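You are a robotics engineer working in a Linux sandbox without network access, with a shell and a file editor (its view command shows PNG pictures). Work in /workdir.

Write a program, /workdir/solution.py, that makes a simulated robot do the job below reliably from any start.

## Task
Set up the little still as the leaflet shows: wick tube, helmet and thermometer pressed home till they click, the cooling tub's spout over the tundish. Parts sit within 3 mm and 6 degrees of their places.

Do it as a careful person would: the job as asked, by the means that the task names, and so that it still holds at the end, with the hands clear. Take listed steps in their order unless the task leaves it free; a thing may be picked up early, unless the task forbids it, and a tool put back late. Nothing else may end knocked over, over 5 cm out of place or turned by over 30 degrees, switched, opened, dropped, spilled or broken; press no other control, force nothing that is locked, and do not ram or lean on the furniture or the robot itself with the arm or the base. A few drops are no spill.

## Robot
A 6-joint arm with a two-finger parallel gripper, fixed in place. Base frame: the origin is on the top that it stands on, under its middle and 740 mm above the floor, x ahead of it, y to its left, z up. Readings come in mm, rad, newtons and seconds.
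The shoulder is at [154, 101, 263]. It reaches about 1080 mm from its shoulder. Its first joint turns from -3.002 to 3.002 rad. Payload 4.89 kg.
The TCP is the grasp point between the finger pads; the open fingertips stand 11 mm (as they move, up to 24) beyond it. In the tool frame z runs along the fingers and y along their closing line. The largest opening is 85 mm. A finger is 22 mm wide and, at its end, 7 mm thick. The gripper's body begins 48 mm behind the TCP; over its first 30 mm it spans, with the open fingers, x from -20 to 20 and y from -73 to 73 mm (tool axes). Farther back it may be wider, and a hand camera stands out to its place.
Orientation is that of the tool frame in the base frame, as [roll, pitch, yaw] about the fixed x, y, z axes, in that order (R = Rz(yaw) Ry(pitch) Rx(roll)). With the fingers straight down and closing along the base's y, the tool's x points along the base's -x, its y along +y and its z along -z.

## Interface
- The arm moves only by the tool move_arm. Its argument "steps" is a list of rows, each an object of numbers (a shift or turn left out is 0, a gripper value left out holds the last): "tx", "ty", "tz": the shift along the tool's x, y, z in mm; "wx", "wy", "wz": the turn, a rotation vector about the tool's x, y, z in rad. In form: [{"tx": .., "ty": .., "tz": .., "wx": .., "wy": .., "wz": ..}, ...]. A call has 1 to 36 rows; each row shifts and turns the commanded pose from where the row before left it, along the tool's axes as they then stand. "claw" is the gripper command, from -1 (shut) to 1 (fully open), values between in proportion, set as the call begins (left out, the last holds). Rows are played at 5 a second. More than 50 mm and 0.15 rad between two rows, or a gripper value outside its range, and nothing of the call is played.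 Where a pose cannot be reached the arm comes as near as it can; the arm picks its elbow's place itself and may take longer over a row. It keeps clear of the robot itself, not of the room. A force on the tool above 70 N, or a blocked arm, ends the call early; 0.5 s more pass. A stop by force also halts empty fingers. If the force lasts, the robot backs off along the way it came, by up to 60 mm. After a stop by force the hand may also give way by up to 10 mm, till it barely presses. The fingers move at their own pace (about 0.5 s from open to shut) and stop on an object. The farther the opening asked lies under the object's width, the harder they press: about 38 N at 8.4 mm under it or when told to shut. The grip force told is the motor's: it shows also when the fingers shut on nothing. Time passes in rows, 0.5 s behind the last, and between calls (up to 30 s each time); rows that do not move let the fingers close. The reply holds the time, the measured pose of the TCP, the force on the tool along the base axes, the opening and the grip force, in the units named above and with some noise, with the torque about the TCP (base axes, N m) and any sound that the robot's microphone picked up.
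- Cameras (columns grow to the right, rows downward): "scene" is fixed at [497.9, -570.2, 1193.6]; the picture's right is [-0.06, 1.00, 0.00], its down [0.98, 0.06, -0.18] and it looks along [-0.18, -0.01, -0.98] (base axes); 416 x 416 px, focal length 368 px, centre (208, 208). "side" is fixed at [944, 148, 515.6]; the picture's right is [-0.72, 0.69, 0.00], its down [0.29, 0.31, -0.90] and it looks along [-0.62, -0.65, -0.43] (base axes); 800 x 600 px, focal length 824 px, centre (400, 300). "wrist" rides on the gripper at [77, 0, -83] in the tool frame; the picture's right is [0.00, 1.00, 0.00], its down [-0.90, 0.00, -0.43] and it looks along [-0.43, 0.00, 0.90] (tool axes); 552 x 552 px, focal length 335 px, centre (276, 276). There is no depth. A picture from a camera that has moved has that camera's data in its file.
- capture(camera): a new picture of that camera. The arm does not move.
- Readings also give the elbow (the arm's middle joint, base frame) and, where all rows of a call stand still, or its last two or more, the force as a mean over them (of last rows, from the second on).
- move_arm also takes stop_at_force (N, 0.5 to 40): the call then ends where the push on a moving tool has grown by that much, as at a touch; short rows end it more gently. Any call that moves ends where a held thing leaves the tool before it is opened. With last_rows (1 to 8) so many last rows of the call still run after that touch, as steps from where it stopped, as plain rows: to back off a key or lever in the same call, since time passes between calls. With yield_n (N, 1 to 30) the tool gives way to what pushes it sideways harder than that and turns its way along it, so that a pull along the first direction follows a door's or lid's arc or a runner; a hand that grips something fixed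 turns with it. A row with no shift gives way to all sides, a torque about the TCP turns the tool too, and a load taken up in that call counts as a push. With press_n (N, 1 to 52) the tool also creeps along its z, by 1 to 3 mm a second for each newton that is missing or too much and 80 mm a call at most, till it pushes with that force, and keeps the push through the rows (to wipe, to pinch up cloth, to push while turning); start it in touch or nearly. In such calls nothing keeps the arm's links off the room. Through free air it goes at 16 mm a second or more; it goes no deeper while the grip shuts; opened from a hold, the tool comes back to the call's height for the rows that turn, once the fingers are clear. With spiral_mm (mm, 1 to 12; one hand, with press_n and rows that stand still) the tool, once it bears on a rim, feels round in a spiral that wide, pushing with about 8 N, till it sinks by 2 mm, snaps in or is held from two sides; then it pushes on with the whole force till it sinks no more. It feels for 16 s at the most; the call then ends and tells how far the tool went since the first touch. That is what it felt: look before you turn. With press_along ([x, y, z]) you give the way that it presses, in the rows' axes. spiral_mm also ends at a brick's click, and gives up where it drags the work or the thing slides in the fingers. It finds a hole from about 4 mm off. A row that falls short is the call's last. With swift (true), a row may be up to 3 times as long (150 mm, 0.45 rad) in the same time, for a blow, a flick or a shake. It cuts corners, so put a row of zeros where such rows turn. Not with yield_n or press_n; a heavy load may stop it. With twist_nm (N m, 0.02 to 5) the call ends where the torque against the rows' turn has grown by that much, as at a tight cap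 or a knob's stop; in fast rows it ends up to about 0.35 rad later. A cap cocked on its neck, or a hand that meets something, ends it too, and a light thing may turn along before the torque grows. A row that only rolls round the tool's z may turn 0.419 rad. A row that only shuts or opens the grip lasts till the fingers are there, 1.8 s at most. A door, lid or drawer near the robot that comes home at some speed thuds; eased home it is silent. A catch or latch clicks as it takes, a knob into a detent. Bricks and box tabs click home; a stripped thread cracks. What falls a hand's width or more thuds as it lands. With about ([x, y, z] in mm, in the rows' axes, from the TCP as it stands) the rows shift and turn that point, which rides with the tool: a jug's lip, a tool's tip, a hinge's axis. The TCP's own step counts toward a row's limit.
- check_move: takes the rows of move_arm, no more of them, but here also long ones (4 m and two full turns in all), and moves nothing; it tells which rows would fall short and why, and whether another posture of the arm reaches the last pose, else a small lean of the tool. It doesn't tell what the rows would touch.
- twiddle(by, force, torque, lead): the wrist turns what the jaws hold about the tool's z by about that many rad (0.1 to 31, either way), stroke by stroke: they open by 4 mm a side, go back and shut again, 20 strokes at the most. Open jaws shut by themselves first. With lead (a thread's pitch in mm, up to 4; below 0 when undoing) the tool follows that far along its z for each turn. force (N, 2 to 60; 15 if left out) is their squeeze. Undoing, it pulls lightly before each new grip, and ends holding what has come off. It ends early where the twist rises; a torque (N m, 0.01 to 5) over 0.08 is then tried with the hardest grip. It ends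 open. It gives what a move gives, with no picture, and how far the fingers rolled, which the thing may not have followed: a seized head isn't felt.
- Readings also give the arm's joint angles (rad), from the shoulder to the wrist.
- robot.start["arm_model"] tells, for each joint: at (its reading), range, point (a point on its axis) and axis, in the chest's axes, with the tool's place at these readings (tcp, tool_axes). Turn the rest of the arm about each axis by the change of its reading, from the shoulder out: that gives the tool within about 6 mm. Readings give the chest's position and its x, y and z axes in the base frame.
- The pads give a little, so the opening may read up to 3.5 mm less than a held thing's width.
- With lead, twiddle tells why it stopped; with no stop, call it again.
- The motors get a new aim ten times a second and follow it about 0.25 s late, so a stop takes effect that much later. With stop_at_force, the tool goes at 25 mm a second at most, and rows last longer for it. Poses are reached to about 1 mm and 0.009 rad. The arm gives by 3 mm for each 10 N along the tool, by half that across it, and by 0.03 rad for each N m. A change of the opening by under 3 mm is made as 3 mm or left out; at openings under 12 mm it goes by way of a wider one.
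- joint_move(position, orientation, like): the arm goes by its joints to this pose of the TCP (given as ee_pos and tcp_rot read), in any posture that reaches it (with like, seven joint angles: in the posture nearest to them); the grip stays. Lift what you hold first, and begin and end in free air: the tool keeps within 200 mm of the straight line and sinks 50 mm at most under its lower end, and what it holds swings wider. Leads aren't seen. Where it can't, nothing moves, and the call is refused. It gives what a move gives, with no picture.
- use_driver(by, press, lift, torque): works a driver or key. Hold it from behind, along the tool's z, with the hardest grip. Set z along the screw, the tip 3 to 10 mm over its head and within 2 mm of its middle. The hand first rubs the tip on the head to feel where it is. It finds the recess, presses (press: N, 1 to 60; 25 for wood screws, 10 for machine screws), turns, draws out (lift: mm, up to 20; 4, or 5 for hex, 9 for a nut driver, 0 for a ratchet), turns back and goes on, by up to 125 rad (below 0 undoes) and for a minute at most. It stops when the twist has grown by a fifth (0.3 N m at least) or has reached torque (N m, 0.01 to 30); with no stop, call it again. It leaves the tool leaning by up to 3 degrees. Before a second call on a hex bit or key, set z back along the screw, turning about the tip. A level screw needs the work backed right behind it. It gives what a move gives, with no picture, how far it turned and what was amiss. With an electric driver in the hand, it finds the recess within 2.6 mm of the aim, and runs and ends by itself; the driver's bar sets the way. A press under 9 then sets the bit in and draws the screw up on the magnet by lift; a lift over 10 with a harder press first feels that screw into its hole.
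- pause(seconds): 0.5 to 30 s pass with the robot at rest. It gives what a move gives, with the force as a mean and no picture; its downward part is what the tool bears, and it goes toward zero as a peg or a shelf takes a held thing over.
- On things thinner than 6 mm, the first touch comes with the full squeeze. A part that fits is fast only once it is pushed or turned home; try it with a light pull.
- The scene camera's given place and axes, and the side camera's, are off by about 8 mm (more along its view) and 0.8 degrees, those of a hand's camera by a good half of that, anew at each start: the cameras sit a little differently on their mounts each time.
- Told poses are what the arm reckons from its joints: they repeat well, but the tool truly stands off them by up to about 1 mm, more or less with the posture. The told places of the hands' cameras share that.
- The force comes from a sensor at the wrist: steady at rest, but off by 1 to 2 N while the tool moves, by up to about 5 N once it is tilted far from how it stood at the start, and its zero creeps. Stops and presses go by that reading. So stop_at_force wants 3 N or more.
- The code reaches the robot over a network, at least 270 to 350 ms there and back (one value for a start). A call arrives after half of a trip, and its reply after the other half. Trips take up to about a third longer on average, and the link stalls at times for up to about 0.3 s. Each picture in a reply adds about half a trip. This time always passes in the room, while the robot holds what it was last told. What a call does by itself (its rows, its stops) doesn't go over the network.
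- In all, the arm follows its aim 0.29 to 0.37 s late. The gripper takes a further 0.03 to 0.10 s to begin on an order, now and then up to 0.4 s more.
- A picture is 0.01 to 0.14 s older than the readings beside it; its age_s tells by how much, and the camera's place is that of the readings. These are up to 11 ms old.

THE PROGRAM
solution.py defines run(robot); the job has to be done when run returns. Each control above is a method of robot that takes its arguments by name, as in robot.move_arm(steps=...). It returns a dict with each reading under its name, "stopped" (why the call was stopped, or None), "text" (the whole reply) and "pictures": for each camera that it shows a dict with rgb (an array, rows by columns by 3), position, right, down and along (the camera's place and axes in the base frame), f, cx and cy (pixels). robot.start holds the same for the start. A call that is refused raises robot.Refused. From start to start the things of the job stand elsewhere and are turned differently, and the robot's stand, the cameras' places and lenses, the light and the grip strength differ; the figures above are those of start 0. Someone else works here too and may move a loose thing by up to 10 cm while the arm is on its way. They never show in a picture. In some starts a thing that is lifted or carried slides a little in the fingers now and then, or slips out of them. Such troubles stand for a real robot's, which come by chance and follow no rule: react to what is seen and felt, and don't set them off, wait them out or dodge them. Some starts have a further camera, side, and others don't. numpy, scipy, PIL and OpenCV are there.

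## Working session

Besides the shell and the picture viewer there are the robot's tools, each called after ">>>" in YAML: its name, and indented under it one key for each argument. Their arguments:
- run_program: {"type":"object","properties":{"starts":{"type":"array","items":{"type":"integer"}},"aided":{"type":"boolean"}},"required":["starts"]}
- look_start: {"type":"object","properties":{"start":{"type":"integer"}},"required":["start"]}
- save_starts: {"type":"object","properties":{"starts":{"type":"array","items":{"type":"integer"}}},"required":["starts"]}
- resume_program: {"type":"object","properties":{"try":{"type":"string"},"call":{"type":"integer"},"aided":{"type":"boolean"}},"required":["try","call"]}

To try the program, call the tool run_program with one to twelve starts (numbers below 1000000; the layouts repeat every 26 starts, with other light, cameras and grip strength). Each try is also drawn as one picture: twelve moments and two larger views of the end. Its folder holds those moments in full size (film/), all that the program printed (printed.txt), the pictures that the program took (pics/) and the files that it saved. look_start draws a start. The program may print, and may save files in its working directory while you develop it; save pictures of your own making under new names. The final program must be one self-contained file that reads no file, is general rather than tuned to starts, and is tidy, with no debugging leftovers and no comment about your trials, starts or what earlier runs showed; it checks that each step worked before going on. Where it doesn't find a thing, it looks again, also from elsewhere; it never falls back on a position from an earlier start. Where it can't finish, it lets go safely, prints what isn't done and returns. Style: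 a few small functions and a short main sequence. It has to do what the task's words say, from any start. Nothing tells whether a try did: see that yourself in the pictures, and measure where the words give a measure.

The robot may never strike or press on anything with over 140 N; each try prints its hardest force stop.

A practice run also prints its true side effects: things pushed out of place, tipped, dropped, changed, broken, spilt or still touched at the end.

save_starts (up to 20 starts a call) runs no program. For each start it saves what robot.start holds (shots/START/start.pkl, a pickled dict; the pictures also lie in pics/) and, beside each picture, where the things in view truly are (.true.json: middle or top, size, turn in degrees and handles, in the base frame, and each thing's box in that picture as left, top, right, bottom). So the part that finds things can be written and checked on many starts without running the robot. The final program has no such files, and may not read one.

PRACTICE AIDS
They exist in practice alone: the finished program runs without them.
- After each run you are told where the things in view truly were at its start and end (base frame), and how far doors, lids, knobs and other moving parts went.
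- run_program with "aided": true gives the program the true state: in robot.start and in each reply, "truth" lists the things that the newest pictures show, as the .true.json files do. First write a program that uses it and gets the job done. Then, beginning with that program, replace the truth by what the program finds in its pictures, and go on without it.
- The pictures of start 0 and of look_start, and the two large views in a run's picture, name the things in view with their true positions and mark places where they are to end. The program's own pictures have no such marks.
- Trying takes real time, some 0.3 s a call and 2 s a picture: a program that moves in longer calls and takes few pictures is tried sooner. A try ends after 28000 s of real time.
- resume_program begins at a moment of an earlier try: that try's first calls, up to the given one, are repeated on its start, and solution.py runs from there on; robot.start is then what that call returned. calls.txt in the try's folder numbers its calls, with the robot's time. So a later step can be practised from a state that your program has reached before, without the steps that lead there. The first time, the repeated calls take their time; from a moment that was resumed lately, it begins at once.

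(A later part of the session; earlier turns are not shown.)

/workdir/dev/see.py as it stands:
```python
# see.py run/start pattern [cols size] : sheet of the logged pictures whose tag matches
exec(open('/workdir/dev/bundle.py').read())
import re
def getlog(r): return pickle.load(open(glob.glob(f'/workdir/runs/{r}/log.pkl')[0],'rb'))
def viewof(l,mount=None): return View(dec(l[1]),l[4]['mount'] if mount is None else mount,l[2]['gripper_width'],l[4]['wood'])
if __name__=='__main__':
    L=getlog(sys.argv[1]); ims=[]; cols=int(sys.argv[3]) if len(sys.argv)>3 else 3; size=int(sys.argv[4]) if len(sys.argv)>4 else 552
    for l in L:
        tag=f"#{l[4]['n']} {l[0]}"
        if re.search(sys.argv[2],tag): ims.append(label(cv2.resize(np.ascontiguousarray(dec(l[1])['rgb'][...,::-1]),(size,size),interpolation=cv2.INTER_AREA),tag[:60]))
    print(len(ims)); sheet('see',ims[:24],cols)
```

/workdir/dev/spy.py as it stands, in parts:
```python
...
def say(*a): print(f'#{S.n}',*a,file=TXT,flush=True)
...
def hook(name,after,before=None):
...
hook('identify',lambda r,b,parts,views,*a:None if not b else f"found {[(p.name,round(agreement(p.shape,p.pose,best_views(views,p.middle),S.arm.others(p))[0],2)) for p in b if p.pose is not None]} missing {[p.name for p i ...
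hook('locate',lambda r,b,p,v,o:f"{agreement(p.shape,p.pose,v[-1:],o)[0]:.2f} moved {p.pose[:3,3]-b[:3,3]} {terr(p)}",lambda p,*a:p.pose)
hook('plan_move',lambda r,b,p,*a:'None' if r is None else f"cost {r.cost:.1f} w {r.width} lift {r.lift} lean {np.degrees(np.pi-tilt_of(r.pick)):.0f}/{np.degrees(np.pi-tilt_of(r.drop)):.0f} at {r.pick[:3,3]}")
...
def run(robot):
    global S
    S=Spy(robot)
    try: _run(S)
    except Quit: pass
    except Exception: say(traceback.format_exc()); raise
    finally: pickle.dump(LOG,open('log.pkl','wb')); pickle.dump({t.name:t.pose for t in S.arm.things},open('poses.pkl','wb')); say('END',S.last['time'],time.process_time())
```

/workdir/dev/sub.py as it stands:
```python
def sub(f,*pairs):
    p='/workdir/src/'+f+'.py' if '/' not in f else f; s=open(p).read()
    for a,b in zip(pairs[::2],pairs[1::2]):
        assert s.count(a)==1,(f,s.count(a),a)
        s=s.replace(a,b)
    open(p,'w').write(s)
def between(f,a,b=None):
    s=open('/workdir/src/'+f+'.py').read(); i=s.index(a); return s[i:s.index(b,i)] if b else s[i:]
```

>>> run_program:
  starts: [84,88,93,86,82,101,97,81,92]
  aided: true

```text
start 84: the program crashed; ended at 325 s after 94 calls; force stops 0; side effects: lt burner is still touched; picture: runs/020_start84/film.png
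truly, at the start (base frame, mm): spirit burner middle [294.0, -829.0, 16.0], turned -149.0 degrees; iron trivet middle [431.0, -629.0, 35.0], turned -39.0 degrees; copper boiler middle [254.0, -728.0, 36.0], turned -82.0 degrees; mash sieve middle [425.0, -894.0, 16.0], turned -15.0 degrees; sample flask middle [407.0, -320.0, 22.0], turned -123.0 degrees; enamel tundish middle [465.0, -211.0, 16.0], turned -88.0 degrees; cooling tub middle [420.0, -111.0, 34.0], turned -125.0 degrees; copper worm middle [375.0, -251.0, 42.0], turned -68.0 degrees; swan neck pipe middle [230.0, -201.0, 53.0], turned 90.0 degrees; brass wick tube middle [123.0, -293.0, 10.0], turned 33.0 degrees; copper helmet middle [409.0, -780.0, 35.0], turned 137.0 degrees; still thermometer middle [484.0, -382.0, 12.0], turned 131.0 degrees
truly, at the end (base frame, mm): spirit burner middle [293.0, -830.0, 16.0], turned -149.0 degrees; iron trivet middle [431.0, -629.0, 35.0], turned -39.0 degrees; copper boiler middle [254.0, -728.0, 36.0], turned -82.0 degrees; mash sieve middle [425.0, -894.0, 16.0], turned -15.0 degrees; sample flask middle [407.0, -320.0, 22.0], turned -123.0 degrees; enamel tundish middle [465.0, -211.0, 16.0], turned -88.0 degrees; cooling tub middle [420.0, -111.0, 34.0], turned -125.0 degrees; copper worm middle [375.0, -251.0, 42.0], turned -68.0 degrees; swan neck pipe middle [230.0, -201.0, 53.0], turned 90.0 degrees; brass wick tube middle [123.0, -293.0, 10.0], turned 33.0 degrees; copper helmet middle [409.0, -780.0, 35.0], turned 137.0 degrees; still thermometer middle [484.0, -382.0, 12.0], turned 131.0 degrees; leaflet middle [-12.0, -823.0, 133.0], turned 93.0 degrees
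Traceback (most recent call last):
  File "solution.py", line 1949, in run
    try: _run(S)
         ~~~~^^^
  File "solution.py", line 1855, in run
    assemble(arm, parts, board)
    ~~~~~~~~^^^^^^^^^^^^^^^^^^^
  File "solution.py", line 1839, in assemble
    if part.pose is None or not install(arm, part, board, spots):
                                ~~~~~~~^^^^^^^^^^^^^^^^^^^^^^^^^
  File "solution.py", line 1902, in wrapped
    try: r=f(*a,**k)
           ~^^^^^^^^
  File "solution.py", line 1804, in install
    take(arm, part, plan)
    ~~~~^^^^^^^^^^^^^^^^^
  File "solution.py", line 1902, in wrapped
    try: r=f(*a,**k)
           ~^^^^^^^^
  File "solution.py", line 1608, in take
    locate(part, [arm.look()], arm.others(part), 0.14)
    ~~~~~~^^^^^^^^^^^^^^^^^^^^^^^^^^^^^^^^^^^^^^^^^^^^
  File "solution.py", line 1904, in wrapped
    m=after(r,b,*a) if not (name=='plan_move' and sys._getframe(1).f_code.co_name=='plan_regrip') else None
      ~~~~~^^^^^^^^
TypeError: <lambda>() takes 5 positional arguments but 6 were given

start 88: the program crashed; ended at 214 s after 65 calls; force stops 0; side effects: lt burner is still touched; picture: runs/020_start88/film.png
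truly, at the start (base frame, mm): spirit burner middle [425.0, -457.0, 16.0], turned 50.0 degrees; iron trivet middle [390.0, -630.0, 35.0], turned -102.0 degrees; copper boiler middle [263.0, -935.0, 36.0], turned 15.0 degrees; mash sieve middle [420.0, -343.0, 16.0], turned 139.0 degrees; sample flask middle [403.0, -530.0, 22.0], turned -106.0 degrees; enamel tundish middle [400.0, -129.0, 16.0], turned 58.0 degrees; cooling tub middle [384.0, -261.0, 34.0], turned -84.0 degrees; copper worm middle [-1.0, -382.0, 42.0], turned 22.0 degrees; swan neck pipe middle [179.0, -201.0, 53.0], turned 90.0 degrees; brass wick tube middle [283.0, -186.0, 8.0], turned -88.0 degrees; copper helmet middle [451.0, -837.0, 35.0], turned -54.0 degrees; still thermometer middle [375.0, -45.0, 12.0], turned -67.0 degrees
truly, at the end (base frame, mm): spirit burner middle [425.0, -457.0, 16.0], turned 50.0 degrees; iron trivet middle [390.0, -630.0, 35.0], turned -102.0 degrees; copper boiler middle [263.0, -935.0, 36.0], turned 15.0 degrees; mash sieve middle [420.0, -343.0, 16.0], turned 139.0 degrees; sample flask middle [403.0, -530.0, 22.0], turned -106.0 degrees; enamel tundish middle [400.0, -129.0, 16.0], turned 58.0 degrees; cooling tub middle [384.0, -261.0, 34.0], turned -84.0 degrees; copper worm middle [-1.0, -382.0, 42.0], turned 22.0 degrees; swan neck pipe middle [179.0, -201.0, 53.0], turned 90.0 degrees; brass wick tube middle [283.0, -186.0, 8.0], turned -88.0 degrees; copper helmet middle [451.0, -837.0, 35.0], turned -54.0 degrees; still thermometer middle [375.0, -45.0, 12.0], turned -67.0 degrees
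Traceback (most recent call last):
  File "solution.py", line 1949, in run
    try: _run(S)
         ~~~~^^^
  File "solution.py", line 1855, in run
    assemble(arm, parts, board)
    ~~~~~~~~^^^^^^^^^^^^^^^^^^^
  File "solution.py", line 1839, in assemble
    if part.pose is None or not install(arm, part, board, spots):
                                ~~~~~~~^^^^^^^^^^^^^^^^^^^^^^^^^
  File "solution.py", line 1902, in wrapped
    try: r=f(*a,**k)
           ~^^^^^^^^
  File "solution.py", line 1804, in install
    take(arm, part, plan)
    ~~~~^^^^^^^^^^^^^^^^^
  File "solution.py", line 1902, in wrapped
    try: r=f(*a,**k)
           ~^^^^^^^^
  File "solution.py", line 1608, in take
    locate(part, [arm.look()], arm.others(part), 0.14)
    ~~~~~~^^^^^^^^^^^^^^^^^^^^^^^^^^^^^^^^^^^^^^^^^^^^
  File "solution.py", line 1904, in wrapped
    m=after(r,b,*a) if not (name=='plan_move' and sys._getframe(1).f_code.co_name=='plan_regrip') else None
      ~~~~~^^^^^^^^
TypeError: <lambda>() takes 5 positional arguments but 6 were given

start 93: the program crashed; ended at 163 s after 52 calls; force stops 0; side effects: lt burner is still touched; picture: runs/020_start93/film.png
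truly, at the start (base frame, mm): spirit burner middle [433.0, -821.0, 16.0], turned -150.0 degrees; iron trivet middle [181.0, -1010.0, 35.0], turned 119.0 degrees; copper boiler middle [243.0, -805.0, 36.0], turned 114.0 degrees; mash sieve middle [427.0, -537.0, 16.0], turned -48.0 degrees; sample flask middle [425.0, -618.0, 22.0], turned 38.0 degrees; enamel tundish middle [396.0, -147.0, 16.0], turned 70.0 degrees; cooling tub middle [404.0, -361.0, 34.0], turned -91.0 degrees; copper worm middle [313.0, -371.0, 42.0], turned 25.0 degrees; swan neck pipe middle [180.0, -251.0, 53.0], turned 90.0 degrees; brass wick tube middle [328.0, -179.0, 10.0], turned -94.0 degrees; copper helmet middle [313.0, -977.0, 35.0], turned -51.0 degrees; still thermometer middle [394.0, -221.0, 12.0], turned 159.0 degrees
truly, at the end (base frame, mm): spirit burner middle [433.0, -821.0, 16.0], turned -150.0 degrees; iron trivet middle [181.0, -1010.0, 35.0], turned 119.0 degrees; copper boiler middle [243.0, -805.0, 36.0], turned 114.0 degrees; mash sieve middle [427.0, -537.0, 16.0], turned -48.0 degrees; sample flask middle [425.0, -618.0, 22.0], turned 38.0 degrees; enamel tundish middle [396.0, -147.0, 16.0], turned 70.0 degrees; cooling tub middle [404.0, -361.0, 34.0], turned -91.0 degrees; copper worm middle [313.0, -371.0, 42.0], turned 25.0 degrees; swan neck pipe middle [180.0, -251.0, 53.0], turned 90.0 degrees; brass wick tube middle [328.0, -179.0, 10.0], turned -94.0 degrees; copper helmet middle [313.0, -977.0, 35.0], turned -51.0 degrees; still thermometer middle [394.0, -221.0, 12.0], turned 159.0 degrees
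Traceback (most recent call last):
  File "solution.py", line 1949, in run
    try: _run(S)
         ~~~~^^^
  File "solution.py", line 1855, in run
    assemble(arm, parts, board)
    ~~~~~~~~^^^^^^^^^^^^^^^^^^^
  File "solution.py", line 1839, in assemble
    if part.pose is None or not install(arm, part, board, spots):
                                ~~~~~~~^^^^^^^^^^^^^^^^^^^^^^^^^
  File "solution.py", line 1902, in wrapped
    try: r=f(*a,**k)
           ~^^^^^^^^
  File "solution.py", line 1804, in install
    take(arm, part, plan)
    ~~~~^^^^^^^^^^^^^^^^^
  File "solution.py", line 1902, in wrapped
    try: r=f(*a,**k)
           ~^^^^^^^^
  File "solution.py", line 1608, in take
    locate(part, [arm.look()], arm.others(part), 0.14)
    ~~~~~~^^^^^^^^^^^^^^^^^^^^^^^^^^^^^^^^^^^^^^^^^^^^
  File "solution.py", line 1904, in wrapped
    m=after(r,b,*a) if not (name=='plan_move' and sys._getframe(1).f_code.co_name=='plan_regrip') else None
      ~~~~~^^^^^^^^
TypeError: <lambda>() takes 5 positional arguments but 6 were given

start 86: the program crashed; ended at 597 s after 179 calls; force stops 0; side effects: lt burner is still touched; picture: runs/020_start86/film.png
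truly, at the start (base frame, mm): spirit burner middle [186.0, -636.0, 16.0], turned -70.0 degrees; iron trivet middle [240.0, -846.0, 35.0], turned -59.0 degrees; copper boiler middle [283.0, -696.0, 36.0], turned 93.0 degrees; mash sieve middle [447.0, -438.0, 16.0], turned -158.0 degrees; sample flask middle [377.0, -204.0, 22.0], turned -124.0 degrees; enamel tundish middle [224.0, -306.0, 10.0], turned -178.0 degrees; cooling tub middle [478.0, -282.0, 34.0], turned -21.0 degrees; copper worm middle [257.0, -191.0, 28.0], turned -80.0 degrees; swan neck pipe middle [229.0, -151.0, 53.0], turned 90.0 degrees; brass wick tube middle [505.0, -46.0, 10.0], turned -85.0 degrees; copper helmet middle [455.0, -622.0, 35.0], turned 178.0 degrees; still thermometer middle [215.0, -437.0, 9.0], turned -137.0 degrees; leaflet middle [14.0, -709.0, 133.0], turned 99.0 degrees
truly, at the end (base frame, mm): spirit burner middle [186.0, -636.0, 16.0], turned -71.0 degrees; iron trivet middle [240.0, -846.0, 35.0], turned -59.0 degrees; copper boiler middle [283.0, -696.0, 36.0], turned 93.0 degrees; mash sieve middle [447.0, -438.0, 16.0], turned -158.0 degrees; sample flask middle [377.0, -204.0, 22.0], turned -124.0 degrees; enamel tundish middle [224.0, -306.0, 10.0], turned -178.0 degrees; cooling tub middle [478.0, -282.0, 34.0], turned -21.0 degrees; copper worm middle [257.0, -191.0, 28.0], turned -80.0 degrees; swan neck pipe middle [229.0, -151.0, 53.0], turned 90.0 degrees; brass wick tube middle [505.0, -46.0, 10.0], turned -85.0 degrees; copper helmet middle [455.0, -622.0, 35.0], turned 178.0 degrees; still thermometer middle [215.0, -437.0, 9.0], turned -137.0 degrees; leaflet middle [14.0, -709.0, 133.0], turned 99.0 degrees
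Traceback (most recent call last):
  File "solution.py", line 1949, in run
    try: _run(S)
         ~~~~^^^
  File "solution.py", line 1855, in run
    assemble(arm, parts, board)
    ~~~~~~~~^^^^^^^^^^^^^^^^^^^
  File "solution.py", line 1839, in assemble
    if part.pose is None or not install(arm, part, board, spots):
                                ~~~~~~~^^^^^^^^^^^^^^^^^^^^^^^^^
  File "solution.py", line 1902, in wrapped
    try: r=f(*a,**k)
           ~^^^^^^^^
  File "solution.py", line 1804, in install
    take(arm, part, plan)
    ~~~~^^^^^^^^^^^^^^^^^
  File "solution.py", line 1902, in wrapped
    try: r=f(*a,**k)
           ~^^^^^^^^
  File "solution.py", line 1608, in take
    locate(part, [arm.look()], arm.others(part), 0.14)
    ~~~~~~^^^^^^^^^^^^^^^^^^^^^^^^^^^^^^^^^^^^^^^^^^^^
  File "solution.py", line 1904, in wrapped
    m=after(r,b,*a) if not (name=='plan_move' and sys._getframe(1).f_code.co_name=='plan_regrip') else None
      ~~~~~^^^^^^^^
TypeError: <lambda>() takes 5 positional arguments but 6 were given

start 82: the program crashed; ended at 159 s after 51 calls; force stops 0; side effects: lt burner is still touched; picture: runs/020_start82/film.png
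truly, at the start (base frame, mm): spirit burner middle [487.0, -757.0, 16.0], turned 10.0 degrees; iron trivet middle [375.0, -822.0, 35.0], turned -11.0 degrees; copper boiler middle [234.0, -859.0, 36.0], turned -73.0 degrees; mash sieve middle [407.0, -480.0, 16.0], turned 111.0 degrees; sample flask middle [456.0, -267.0, 22.0], turned -1.0 degrees; enamel tundish middle [433.0, -368.0, 16.0], turned -139.0 degrees; cooling tub middle [407.0, -39.0, 34.0], turned 154.0 degrees; copper worm middle [360.0, -303.0, 20.0], turned -171.0 degrees; swan neck pipe middle [229.0, -201.0, 53.0], turned 90.0 degrees; brass wick tube middle [480.0, -537.0, 10.0], turned 96.0 degrees; copper helmet middle [469.0, -609.0, 35.0], turned -14.0 degrees; still thermometer middle [382.0, -277.0, 9.0], turned -163.0 degrees
truly, at the end (base frame, mm): spirit burner middle [487.0, -757.0, 16.0], turned 10.0 degrees; iron trivet middle [375.0, -822.0, 35.0], turned -11.0 degrees; copper boiler middle [234.0, -859.0, 36.0], turned -73.0 degrees; mash sieve middle [407.0, -480.0, 16.0], turned 111.0 degrees; sample flask middle [456.0, -267.0, 22.0], turned -1.0 degrees; enamel tundish middle [433.0, -368.0, 16.0], turned -139.0 degrees; cooling tub middle [407.0, -39.0, 34.0], turned 154.0 degrees; copper worm middle [360.0, -303.0, 20.0], turned -171.0 degrees; swan neck pipe middle [229.0, -201.0, 53.0], turned 90.0 degrees; brass wick tube middle [480.0, -537.0, 10.0], turned 96.0 degrees; copper helmet middle [469.0, -609.0, 35.0], turned -14.0 degrees; still thermometer middle [382.0, -277.0, 9.0], turned -163.0 degrees; leaflet middle [46.0, -781.0, 133.0], turned 90.0 degrees
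Traceback (most recent call last):
  File "solution.py", line 1949, in run
    try: _run(S)
         ~~~~^^^
  File "solution.py", line 1855, in run
    assemble(arm, parts, board)
    ~~~~~~~~^^^^^^^^^^^^^^^^^^^
  File "solution.py", line 1839, in assemble
    if part.pose is None or not install(arm, part, board, spots):
                                ~~~~~~~^^^^^^^^^^^^^^^^^^^^^^^^^
  File "solution.py", line 1902, in wrapped
    try: r=f(*a,**k)
           ~^^^^^^^^
  File "solution.py", line 1804, in install
    take(arm, part, plan)
    ~~~~^^^^^^^^^^^^^^^^^
  File "solution.py", line 1902, in wrapped
    try: r=f(*a,**k)
           ~^^^^^^^^
  File "solution.py", line 1608, in take
    locate(part, [arm.look()], arm.others(part), 0.14)
    ~~~~~~^^^^^^^^^^^^^^^^^^^^^^^^^^^^^^^^^^^^^^^^^^^^
  File "solution.py", line 1904, in wrapped
    m=after(r,b,*a) if not (name=='plan_move' and sys._getframe(1).f_code.co_name=='plan_regrip') else None
      ~~~~~^^^^^^^^
TypeError: <lambda>() takes 5 positional arguments but 6 were given

start 101: the program crashed; ended at 186 s after 56 calls; force stops 0; side effects: lt burner is still touched; picture: runs/020_start101/film.png
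truly, at the start (base frame, mm): spirit burner middle [441.0, -755.0, 16.0], turned 95.0 degrees; iron trivet middle [274.0, -919.0, 35.0], turned 42.0 degrees; copper boiler middle [229.0, -692.0, 36.0], turned 46.0 degrees; mash sieve middle [496.0, -451.0, 16.0], turned 126.0 degrees; sample flask middle [499.0, -351.0, 22.0], turned 63.0 degrees; enamel tundish middle [285.0, -96.0, 24.0], turned -123.0 degrees; cooling tub middle [430.0, -211.0, 34.0], turned -53.0 degrees; copper worm middle [137.0, -344.0, 42.0], turned 8.0 degrees; swan neck pipe middle [230.0, -151.0, 53.0], turned 90.0 degrees; brass wick tube middle [194.0, -317.0, 10.0], turned -110.0 degrees; copper helmet middle [515.0, -556.0, 35.0], turned -154.0 degrees; still thermometer middle [182.0, -397.0, 12.0], turned -98.0 degrees
truly, at the end (base frame, mm): spirit burner middle [441.0, -754.0, 16.0], turned 95.0 degrees; iron trivet middle [274.0, -919.0, 35.0], turned 42.0 degrees; copper boiler middle [229.0, -692.0, 36.0], turned 46.0 degrees; mash sieve middle [496.0, -451.0, 16.0], turned 126.0 degrees; sample flask middle [499.0, -351.0, 22.0], turned 63.0 degrees; enamel tundish middle [285.0, -96.0, 24.0], turned -123.0 degrees; cooling tub middle [430.0, -211.0, 34.0], turned -53.0 degrees; copper worm middle [137.0, -344.0, 42.0], turned 8.0 degrees; swan neck pipe middle [230.0, -151.0, 53.0], turned 90.0 degrees; brass wick tube middle [194.0, -317.0, 10.0], turned -110.0 degrees; copper helmet middle [515.0, -556.0, 35.0], turned -154.0 degrees; still thermometer middle [182.0, -397.0, 12.0], turned -98.0 degrees; leaflet middle [17.0, -735.0, 133.0], turned 93.0 degrees
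Traceback (most recent call last):
  File "solution.py", line 1949, in run
    try: _run(S)
         ~~~~^^^
  File "solution.py", line 1855, in run
    assemble(arm, parts, board)
    ~~~~~~~~^^^^^^^^^^^^^^^^^^^
  File "solution.py", line 1839, in assemble
    if part.pose is None or not install(arm, part, board, spots):
                                ~~~~~~~^^^^^^^^^^^^^^^^^^^^^^^^^
  File "solution.py", line 1902, in wrapped
    try: r=f(*a,**k)
           ~^^^^^^^^
  File "solution.py", line 1804, in install
    take(arm, part, plan)
    ~~~~^^^^^^^^^^^^^^^^^
  File "solution.py", line 1902, in wrapped
    try: r=f(*a,**k)
           ~^^^^^^^^
  File "solution.py", line 1608, in take
    locate(part, [arm.look()], arm.others(part), 0.14)
    ~~~~~~^^^^^^^^^^^^^^^^^^^^^^^^^^^^^^^^^^^^^^^^^^^^
  File "solution.py", line 1904, in wrapped
    m=after(r,b,*a) if not (name=='plan_move' and sys._getframe(1).f_code.co_name=='plan_regrip') else None
      ~~~~~^^^^^^^^
TypeError: <lambda>() takes 5 positional arguments but 6 were given

start 97: the program crashed; ended at 193 s after 55 calls; force stops 0; side effects: lt burner is still touched; picture: runs/020_start97/film.png
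truly, at the start (base frame, mm): spirit burner middle [12.0, 561.0, 16.0], turned 148.0 degrees; iron trivet middle [147.0, 940.0, 35.0], turned 174.0 degrees; copper boiler middle [196.0, 797.0, 36.0], turned 61.0 degrees; mash sieve middle [-6.0, 671.0, 16.0], turned 84.0 degrees; sample flask middle [69.0, 293.0, 22.0], turned 120.0 degrees; enamel tundish middle [259.0, 576.0, 16.0], turned 172.0 degrees; cooling tub middle [4.0, 394.0, 34.0], turned -142.0 degrees; copper worm middle [-34.0, 290.0, 42.0], turned -28.0 degrees; swan neck pipe middle [220.0, 251.0, 53.0], turned -90.0 degrees; brass wick tube middle [268.0, 473.0, 10.0], turned -170.0 degrees; copper helmet middle [70.0, 816.0, 35.0], turned 57.0 degrees; still thermometer middle [176.0, 231.0, 20.0], turned -76.0 degrees; leaflet middle [405.0, 761.0, 133.0], turned -91.0 degrees
truly, at the end (base frame, mm): spirit burner middle [12.0, 561.0, 16.0], turned 147.0 degrees; iron trivet middle [147.0, 940.0, 35.0], turned 174.0 degrees; copper boiler middle [196.0, 797.0, 36.0], turned 61.0 degrees; mash sieve middle [-6.0, 671.0, 16.0], turned 84.0 degrees; sample flask middle [69.0, 293.0, 22.0], turned 120.0 degrees; enamel tundish middle [259.0, 576.0, 16.0], turned 172.0 degrees; cooling tub middle [4.0, 394.0, 34.0], turned -142.0 degrees; copper worm middle [-34.0, 290.0, 42.0], turned -28.0 degrees; swan neck pipe middle [220.0, 251.0, 53.0], turned -90.0 degrees; brass wick tube middle [268.0, 473.0, 10.0], turned -170.0 degrees; copper helmet middle [70.0, 816.0, 35.0], turned 57.0 degrees; still thermometer middle [176.0, 231.0, 20.0], turned -76.0 degrees; leaflet middle [405.0, 761.0, 133.0], turned -91.0 degrees
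Traceback (most recent call last):
  File "solution.py", line 1949, in run
    try: _run(S)
         ~~~~^^^
  File "solution.py", line 1855, in run
    assemble(arm, parts, board)
    ~~~~~~~~^^^^^^^^^^^^^^^^^^^
  File "solution.py", line 1839, in assemble
    if part.pose is None or not install(arm, part, board, spots):
                                ~~~~~~~^^^^^^^^^^^^^^^^^^^^^^^^^
  File "solution.py", line 1902, in wrapped
    try: r=f(*a,**k)
           ~^^^^^^^^
  File "solution.py", line 1804, in install
    take(arm, part, plan)
    ~~~~^^^^^^^^^^^^^^^^^
  File "solution.py", line 1902, in wrapped
    try: r=f(*a,**k)
           ~^^^^^^^^
  File "solution.py", line 1608, in take
    locate(part, [arm.look()], arm.others(part), 0.14)
    ~~~~~~^^^^^^^^^^^^^^^^^^^^^^^^^^^^^^^^^^^^^^^^^^^^
  File "solution.py", line 1904, in wrapped
    m=after(r,b,*a) if not (name=='plan_move' and sys._getframe(1).f_code.co_name=='plan_regrip') else None
      ~~~~~^^^^^^^^
TypeError: <lambda>() takes 5 positional arguments but 6 were given

start 81: the program crashed; ended at 197 s after 58 calls; force stops 0; side effects: lt burner is still touched; picture: runs/020_start81/film.png
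truly, at the start (base frame, mm): spirit burner middle [497.0, -784.0, 16.0], turned -130.0 degrees; iron trivet middle [270.0, -975.0, 35.0], turned -58.0 degrees; copper boiler middle [304.0, -807.0, 36.0], turned -85.0 degrees; mash sieve middle [402.0, -661.0, 16.0], turned 1.0 degrees; sample flask middle [397.0, -90.0, 22.0], turned -21.0 degrees; enamel tundish middle [391.0, -373.0, 16.0], turned 35.0 degrees; cooling tub middle [478.0, -533.0, 34.0], turned 122.0 degrees; copper worm middle [227.0, -383.0, 37.0], turned -139.0 degrees; swan neck pipe middle [229.0, -251.0, 53.0], turned 90.0 degrees; brass wick tube middle [411.0, -153.0, 10.0], turned -14.0 degrees; copper helmet middle [457.0, -913.0, 35.0], turned 93.0 degrees; still thermometer middle [472.0, -342.0, 12.0], turned 17.0 degrees; leaflet middle [2.0, -801.0, 133.0], turned 85.0 degrees
truly, at the end (base frame, mm): spirit burner middle [497.0, -784.0, 16.0], turned -130.0 degrees; iron trivet middle [270.0, -975.0, 35.0], turned -58.0 degrees; copper boiler middle [304.0, -807.0, 36.0], turned -85.0 degrees; mash sieve middle [402.0, -661.0, 16.0], turned 1.0 degrees; sample flask middle [397.0, -90.0, 22.0], turned -21.0 degrees; enamel tundish middle [391.0, -373.0, 16.0], turned 35.0 degrees; cooling tub middle [478.0, -533.0, 34.0], turned 122.0 degrees; copper worm middle [227.0, -383.0, 37.0], turned -139.0 degrees; swan neck pipe middle [229.0, -251.0, 53.0], turned 90.0 degrees; brass wick tube middle [411.0, -153.0, 10.0], turned -14.0 degrees; copper helmet middle [457.0, -913.0, 35.0], turned 93.0 degrees; still thermometer middle [472.0, -342.0, 12.0], turned 17.0 degrees
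Traceback (most recent call last):
  File "solution.py", line 1949, in run
    try: _run(S)
         ~~~~^^^
  File "solution.py", line 1855, in run
    assemble(arm, parts, board)
    ~~~~~~~~^^^^^^^^^^^^^^^^^^^
  File "solution.py", line 1839, in assemble
    if part.pose is None or not install(arm, part, board, spots):
                                ~~~~~~~^^^^^^^^^^^^^^^^^^^^^^^^^
  File "solution.py", line 1902, in wrapped
    try: r=f(*a,**k)
           ~^^^^^^^^
  File "solution.py", line 1804, in install
    take(arm, part, plan)
    ~~~~^^^^^^^^^^^^^^^^^
  File "solution.py", line 1902, in wrapped
    try: r=f(*a,**k)
           ~^^^^^^^^
  File "solution.py", line 1608, in take
    locate(part, [arm.look()], arm.others(part), 0.14)
    ~~~~~~^^^^^^^^^^^^^^^^^^^^^^^^^^^^^^^^^^^^^^^^^^^^
  File "solution.py", line 1904, in wrapped
    m=after(r,b,*a) if not (name=='plan_move' and sys._getframe(1).f_code.co_name=='plan_regrip') else None
      ~~~~~^^^^^^^^
TypeError: <lambda>() takes 5 positional arguments but 6 were given

start 92: the program crashed; ended at 191 s after 56 calls; force stops 0; side effects: lt burner is still touched; picture: runs/020_start92/film.png
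truly, at the start (base frame, mm): spirit burner middle [387.0, -760.0, 16.0], turned 61.0 degrees; iron trivet middle [383.0, -885.0, 35.0], turned 31.0 degrees; copper boiler middle [393.0, -609.0, 36.0], turned -100.0 degrees; mash sieve middle [515.0, -753.0, 16.0], turned -175.0 degrees; sample flask middle [431.0, -280.0, 22.0], turned 83.0 degrees; enamel tundish middle [279.0, -245.0, 16.0], turned 118.0 degrees; cooling tub middle [404.0, -176.0, 34.0], turned -165.0 degrees; copper worm middle [383.0, 22.0, 20.0], turned -97.0 degrees; swan neck pipe middle [229.0, -101.0, 53.0], turned 90.0 degrees; brass wick tube middle [201.0, -371.0, 10.0], turned 0.0 degrees; copper helmet middle [261.0, -650.0, 35.0], turned -72.0 degrees; still thermometer middle [308.0, -68.0, 20.0], turned 64.0 degrees
truly, at the end (base frame, mm): spirit burner middle [387.0, -760.0, 16.0], turned 61.0 degrees; iron trivet middle [383.0, -885.0, 35.0], turned 31.0 degrees; copper boiler middle [393.0, -609.0, 36.0], turned -100.0 degrees; mash sieve middle [515.0, -753.0, 16.0], turned -175.0 degrees; sample flask middle [431.0, -280.0, 22.0], turned 83.0 degrees; enamel tundish middle [279.0, -245.0, 16.0], turned 118.0 degrees; cooling tub middle [404.0, -176.0, 34.0], turned -165.0 degrees; copper worm middle [383.0, 22.0, 20.0], turned -97.0 degrees; swan neck pipe middle [229.0, -101.0, 53.0], turned 90.0 degrees; brass wick tube middle [201.0, -371.0, 10.0], turned 0.0 degrees; copper helmet middle [261.0, -650.0, 35.0], turned -72.0 degrees; still thermometer middle [308.0, -68.0, 20.0], turned 64.0 degrees; leaflet middle [34.0, -726.0, 133.0], turned 104.0 degrees
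Traceback (most recent call last):
  File "solution.py", line 1949, in run
    try: _run(S)
         ~~~~^^^
  File "solution.py", line 1855, in run
    assemble(arm, parts, board)
    ~~~~~~~~^^^^^^^^^^^^^^^^^^^
  File "solution.py", line 1839, in assemble
    if part.pose is None or not install(arm, part, board, spots):
                                ~~~~~~~^^^^^^^^^^^^^^^^^^^^^^^^^
  File "solution.py", line 1902, in wrapped
    try: r=f(*a,**k)
           ~^^^^^^^^
  File "solution.py", line 1804, in install
    take(arm, part, plan)
    ~~~~^^^^^^^^^^^^^^^^^
  File "solution.py", line 1902, in wrapped
    try: r=f(*a,**k)
           ~^^^^^^^^
  File "solution.py", line 1608, in take
    locate(part, [arm.look()], arm.others(part), 0.14)
    ~~~~~~^^^^^^^^^^^^^^^^^^^^^^^^^^^^^^^^^^^^^^^^^^^^
  File "solution.py", line 1904, in wrapped
    m=after(r,b,*a) if not (name=='plan_move' and sys._getframe(1).f_code.co_name=='plan_regrip') else None
      ~~~~~^^^^^^^^
TypeError: <lambda>() takes 5 positional arguments but 6 were given
```

```bash
cd /workdir; cat > /tmp/e.py <<'E'
exec(open('/workdir/dev/sub.py').read())
sub('/workdir/dev/spy.py',"hook('locate',lambda r,b,p,v,o:","hook('locate',lambda r,b,p,v,o,*a:",
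"        m=after(r,b,*a) if not (name=='plan_move' and sys._getframe(1).f_code.co_name=='plan_regrip') else None\n",
"        try: m=after(r,b,*a) if not (name=='plan_move' and sys._getframe(1).f_code.co_name=='plan_regrip') else None\n        except Exception as e: m=f'HOOK {e!r}'\n",
"    except Exception: say(traceback.format_exc()); raise","    except Exception as e: say(traceback.format_exc()); _print('CRASH',repr(e))")
E
python /tmp/e.py; for s in 86 84; do sed -n '/survey/,/find_everything/p' runs/020_start$s/trace.txt | grep -vE "^#[0-9]+      " | cut -c1-200; done
```

```text
#35   survey 10
#35   jogged 0.52 -> 0.52 tilt 0 -> 0 at [ 479.  -282.7   34. ]
#35   jogged 0.43 -> 0.43 tilt 90 -> 90 at [ 256.3 -191.    28.4]
#35   jogged 0.55 -> 0.55 tilt 61 -> 61 at [ 224.5 -306.8    9.4]
#35   jogged 0.42 -> 0.42 tilt 0 -> 0 at [505.5 -46.4   9.5]
#35   identify found [('burner', 0.65), ('trivet', 0.64), ('boiler', 0.76), ('sieve', 0.77), ('helmet', 0.82), ('flask', 0.75), ('tundish', 0.55), ('tub', 0.5)] missing ['wick tube', 'worm', 'thermome
#35   jogged 0.43 -> 0.43 tilt 90 -> 90 at [ 256.3 -191.    28.4]
#35   jogged 0.42 -> 0.42 tilt 0 -> 0 at [505.5 -46.4   9.5]
#35   identify found [] missing ['wick tube', 'worm', 'thermometer'] 30s
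#41   identify found [('wick tube', 0.67)] missing ['worm', 'thermometer']
#47   jogged 0.53 -> 0.53 tilt 90 -> 90 at [ 257.  -191.    28.6]
#47   jogged 0.14 -> 0.14 tilt 0 -> 0 at [ 288.  -186.2   20. ]
#47   identify found [('worm', 0.53)] missing ['thermometer'] 11s
#53   identify found [] missing ['thermometer']
#59   identify found [] missing ['thermometer']
#66   identify found [] missing ['thermometer']
#72   identify found [] missing ['thermometer']
#80   identify found [] missing ['thermometer']
#87   identify found [] missing ['thermometer']
#96   identify found [] missing ['thermometer']
#102   identify found [] missing ['thermometer']
#109   jogged 0.16 -> 0.16 tilt 48 -> 48 at [ 351.4 -363.7   24.8]
#109   identify found [] missing ['thermometer']
#116   identify found [] missing ['thermometer']
#122   identify found [] missing ['thermometer']
#128   jogged 0.17 -> 0.17 tilt 0 -> 0 at [ 350.5 -367.    28. ]
#128   identify found [] missing ['thermometer']
#134   identify found [] missing ['thermometer']
#156   survey 10
#156   jogged 0.44 -> 0.44 tilt 49 -> 49 at [ 215.  -437.4    9. ]
#156   identify found [] missing ['thermometer']
#156   jogged 0.44 -> 0.44 tilt 49 -> 49 at [ 215.  -437.4    9. ]
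#156   identify found [] missing ['thermometer']
#164   jogged 0.43 -> 0.43 tilt 50 -> 50 at [ 214.8 -437.6    9.5]
#164   identify found [('thermometer', 0.43)] missing []
#164   find_anywhere  19s
#164   search thermometer err [-0.2 -0.6  0.5] tilt 49.7/47 19s
#164   find_everything mount [-0.8  2.8  8.1] board [ 302.3 -457.8] leaflet [   6.7 -710.8] [14.0, -709.0, 133.0] rack [227.7  72.9   0. ] 177s
#41   survey 10
#41   jogged 0.42 -> 0.42 tilt 0 -> 0 at [ 429.4 -628.8   35. ]
#41   jogged 0.44 -> 0.52 tilt 0 -> 2 at [ 421.2 -110.7   37.4]
#41   jogged 0.31 -> 0.31 tilt 0 -> 0 at [ 376.5 -251.9   42. ]
#41   jogged 0.26 -> 0.26 tilt 0 -> 0 at [ 422.4 -891.5   15.5]
#41   jogged 0.29 -> 0.29 tilt 0 -> 0 at [ 296.7 -827.3   15.5]
#41   jogged 0.36 -> 0.36 tilt 0 -> 0 at [ 464.9 -210.9   15.6]
#41   jogged 0.30 -> 0.30 tilt 0 -> 0 at [ 126.1 -289.5    9.5]
#41   identify found [('boiler', 0.53), ('helmet', 0.53), ('flask', 0.55), ('thermometer', 0.51)] missing ['burner', 'wick tube', 'trivet', 'sieve', 'tundish', 'tub', 'worm'] 75s
#41   jogged 0.42 -> 0.42 tilt 0 -> 0 at [ 429.4 -628.8   35. ]
#41   jogged 0.49 -> 0.56 tilt 0 -> 3 at [ 421.  -110.5   37.1]
#41   jogged 0.31 -> 0.31 tilt 0 -> 0 at [ 376.5 -251.9   42. ]
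#41   jogged 0.26 -> 0.26 tilt 0 -> 0 at [ 422.4 -891.5   15.5]
#41   jogged 0.29 -> 0.29 tilt 0 -> 0 at [ 296.7 -827.3   15.5]
#41   jogged 0.36 -> 0.36 tilt 0 -> 0 at [ 464.9 -210.9   15.6]
#41   jogged 0.30 -> 0.30 tilt 0 -> 0 at [ 126.1 -289.5    9.5]
#41   identify found [('tub', 0.52)] missing ['burner', 'wick tube', 'trivet', 'sieve', 'tundish', 'worm'] 63s
#47   identify found [('trivet', 0.55)] missing ['burner', 'wick tube', 'sieve', 'tundish', 'worm'] 9s
#53   identify found [('tundish', 0.52)] missing ['burner', 'wick tube', 'sieve', 'worm']
#60   identify found [('wick tube', 0.64)] missing ['burner', 'sieve', 'worm']
#67   jogged 0.37 -> 0.37 tilt 0 -> 0 at [ 373.8 -251.    42. ]
#67   identify found [('worm', 0.37)] missing ['burner', 'sieve']
#73   jogged 0.41 -> 0.41 tilt 0 -> 0 at [ 295.7 -827.4   15.5]
#73   identify found [('burner', 0.41)] missing ['sieve']
#79   identify found [('sieve', 0.53)] missing []
#79   find_everything mount [  0.2  -3.3 -10.2] board [ 303.5 -506.2] leaflet [ -14.  -847.5] [-12.0, -823.0, 133.0] rack [229.2  77.9   0. ] 193s
```

```bash
cd /workdir && export OMP_NUM_THREADS=1 OPENBLAS_NUM_THREADS=1 && grep -hE "find_board|combed|calibrate_on|find_everything" runs/020_start84/trace.txt | cut -c1-200; grep -E "^#[0-9]+      " runs/020_start84/trace.txt | cut -c1-80; for d in runs/02* runs/01[89]*; do echo "${d#runs/} $(grep -hE "calibrate_on" $d/trace.txt | awk '{print $3}') $(grep -hE "find_everything" $d/trace.txt | sed 's/.*mount//; s/board.*rack//')"; done; python dev/see.py 020_start84 'calibrate|find_board' 3 500
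```

```text
#8   find_board 0.41 [ 310.4 -500.4]
#11   combed 0.42
#21   calibrate_on 0.52
#79   find_everything mount [  0.2  -3.3 -10.2] board [ 303.5 -506.2] leaflet [ -14.  -847.5] [-12.0, -823.0, 133.0] rack [229.2  77.9   0. ] 193s
#79      burner err [ 1.7  1.6 -0.5] tilt 0.0/0
#79      wick tube err [ 0.3  0.6 -0.5] tilt 0.0/0
#79      trivet err [0.  1.2 0. ] tilt 0.0/0 yaw -0.7
#79      boiler err [-3.2  2.4  0. ] tilt 0.0/0
#79      sieve err [ 0.5  0.2 -0.5] tilt 0.0/0
#79      helmet err [-2.5 -2.3  0. ] tilt 0.0/0
#79      flask err [ 1.1 -2.4  0. ] tilt 0.0/0
#79      tundish err [-0.4  0.6 -0.4] tilt 0.0/0
#79      tub err [1.  0.5 3.1] tilt 2.6/0 yaw -2.3
#79      worm err [-1.2  0.   0. ] tilt 0.0/0
#79      swan neck err [ 0.8  3.9 -0.7] tilt 0.0/0 yaw -0.4
#79      thermometer err [ 0.1 -3.5  0. ] tilt 0.0/0
020_start101 0.68  [ 0.7  0.7 -0.6]  [227.4  72.    0. ] 76s
020_start81 0.67  [-3.4 -1.6  3.8]  [227.6  72.    0. ] 71s
020_start82 0.65  [-3.1  0.5  2.4]  [227.8  71.7   0. ] 61s
020_start84 0.52  [  0.2  -3.3 -10.2]  [229.2  77.9   0. ] 193s
020_start86 0.67  [-0.8  2.8  8.1]  [227.7  72.9   0. ] 177s
020_start88 0.64  [ 2.5  0.9 -2.5]  [227.4  72.7   0. ] 82s
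020_start92 0.64  [2.5 2.1 0.9]  [227.8  73.3   0. ] 66s
020_start93 0.63  [0.6 6.1 3.6]  [228.   72.2   0. ] 74s
020_start97 0.67  [ 0.5  2.8 -0.9]  [228.   73.1   0. ] 70s
018_start11 0.63  [-0.9 -1.   2.6]  [227.9  73.4   0. ] 73s
018_start13 0.66  [1.9 1.5 3.8]  [227.6  74.2   0. ] 72s
018_start16 0.59  [ 6.  -0.6 -4.7]  [228.8  79.6   0. ] 149s
018_start21 0.66  [ 0.3 -0.7  1.6]  [227.5  72.    0. ] 75s
018_start24 0.68  [ 0.3  0.7 -0.6]  [227.2  74.7   0. ] 77s
018_start5 0.66  [-1.8 -2.2  6.4]  [227.6  73.1   0. ] 65s
018_start7 0.65  [-5.4 -0.9 -3.9]  [227.   74.9   0. ] 87s
018_start8 0.68  [ 1.9  0.2 -2.9]  [227.6  72.2   0. ] 110s
019_start1 0.63  [-4.1  8.6 11.3]  [227.6  71.4   0. ] 71s
019_start17 0.67  [ 1.9  1.8 10.7]  [227.4  72.8   0. ] 96s
019_start18 0.68  [-2.3  1.   2.7]  [227.4  73.1   0. ] 68s
019_start2 0.65  [-3.7 -1.5  6.7]  [227.3  71.6   0. ] 66s
019_start20 0.68  [ 1.3 -0.2  5.7]  [227.8  73.6   0. ] 47s
019_start25 0.69  [1.  2.8 4. ]  [227.6  73.7   0. ] 62s
019_start38 0.66  [-3.5 -1.9  0.1]  [227.2  71.3   0. ] 71s
019_start52 0.66  [ 0.1 -1.8  4.1]  [227.9  73.9   0. ] 71s
019_start9 0.66  [-1.   3.4 -5.9]  [227.8  72.3   0. ] 70s
8
```

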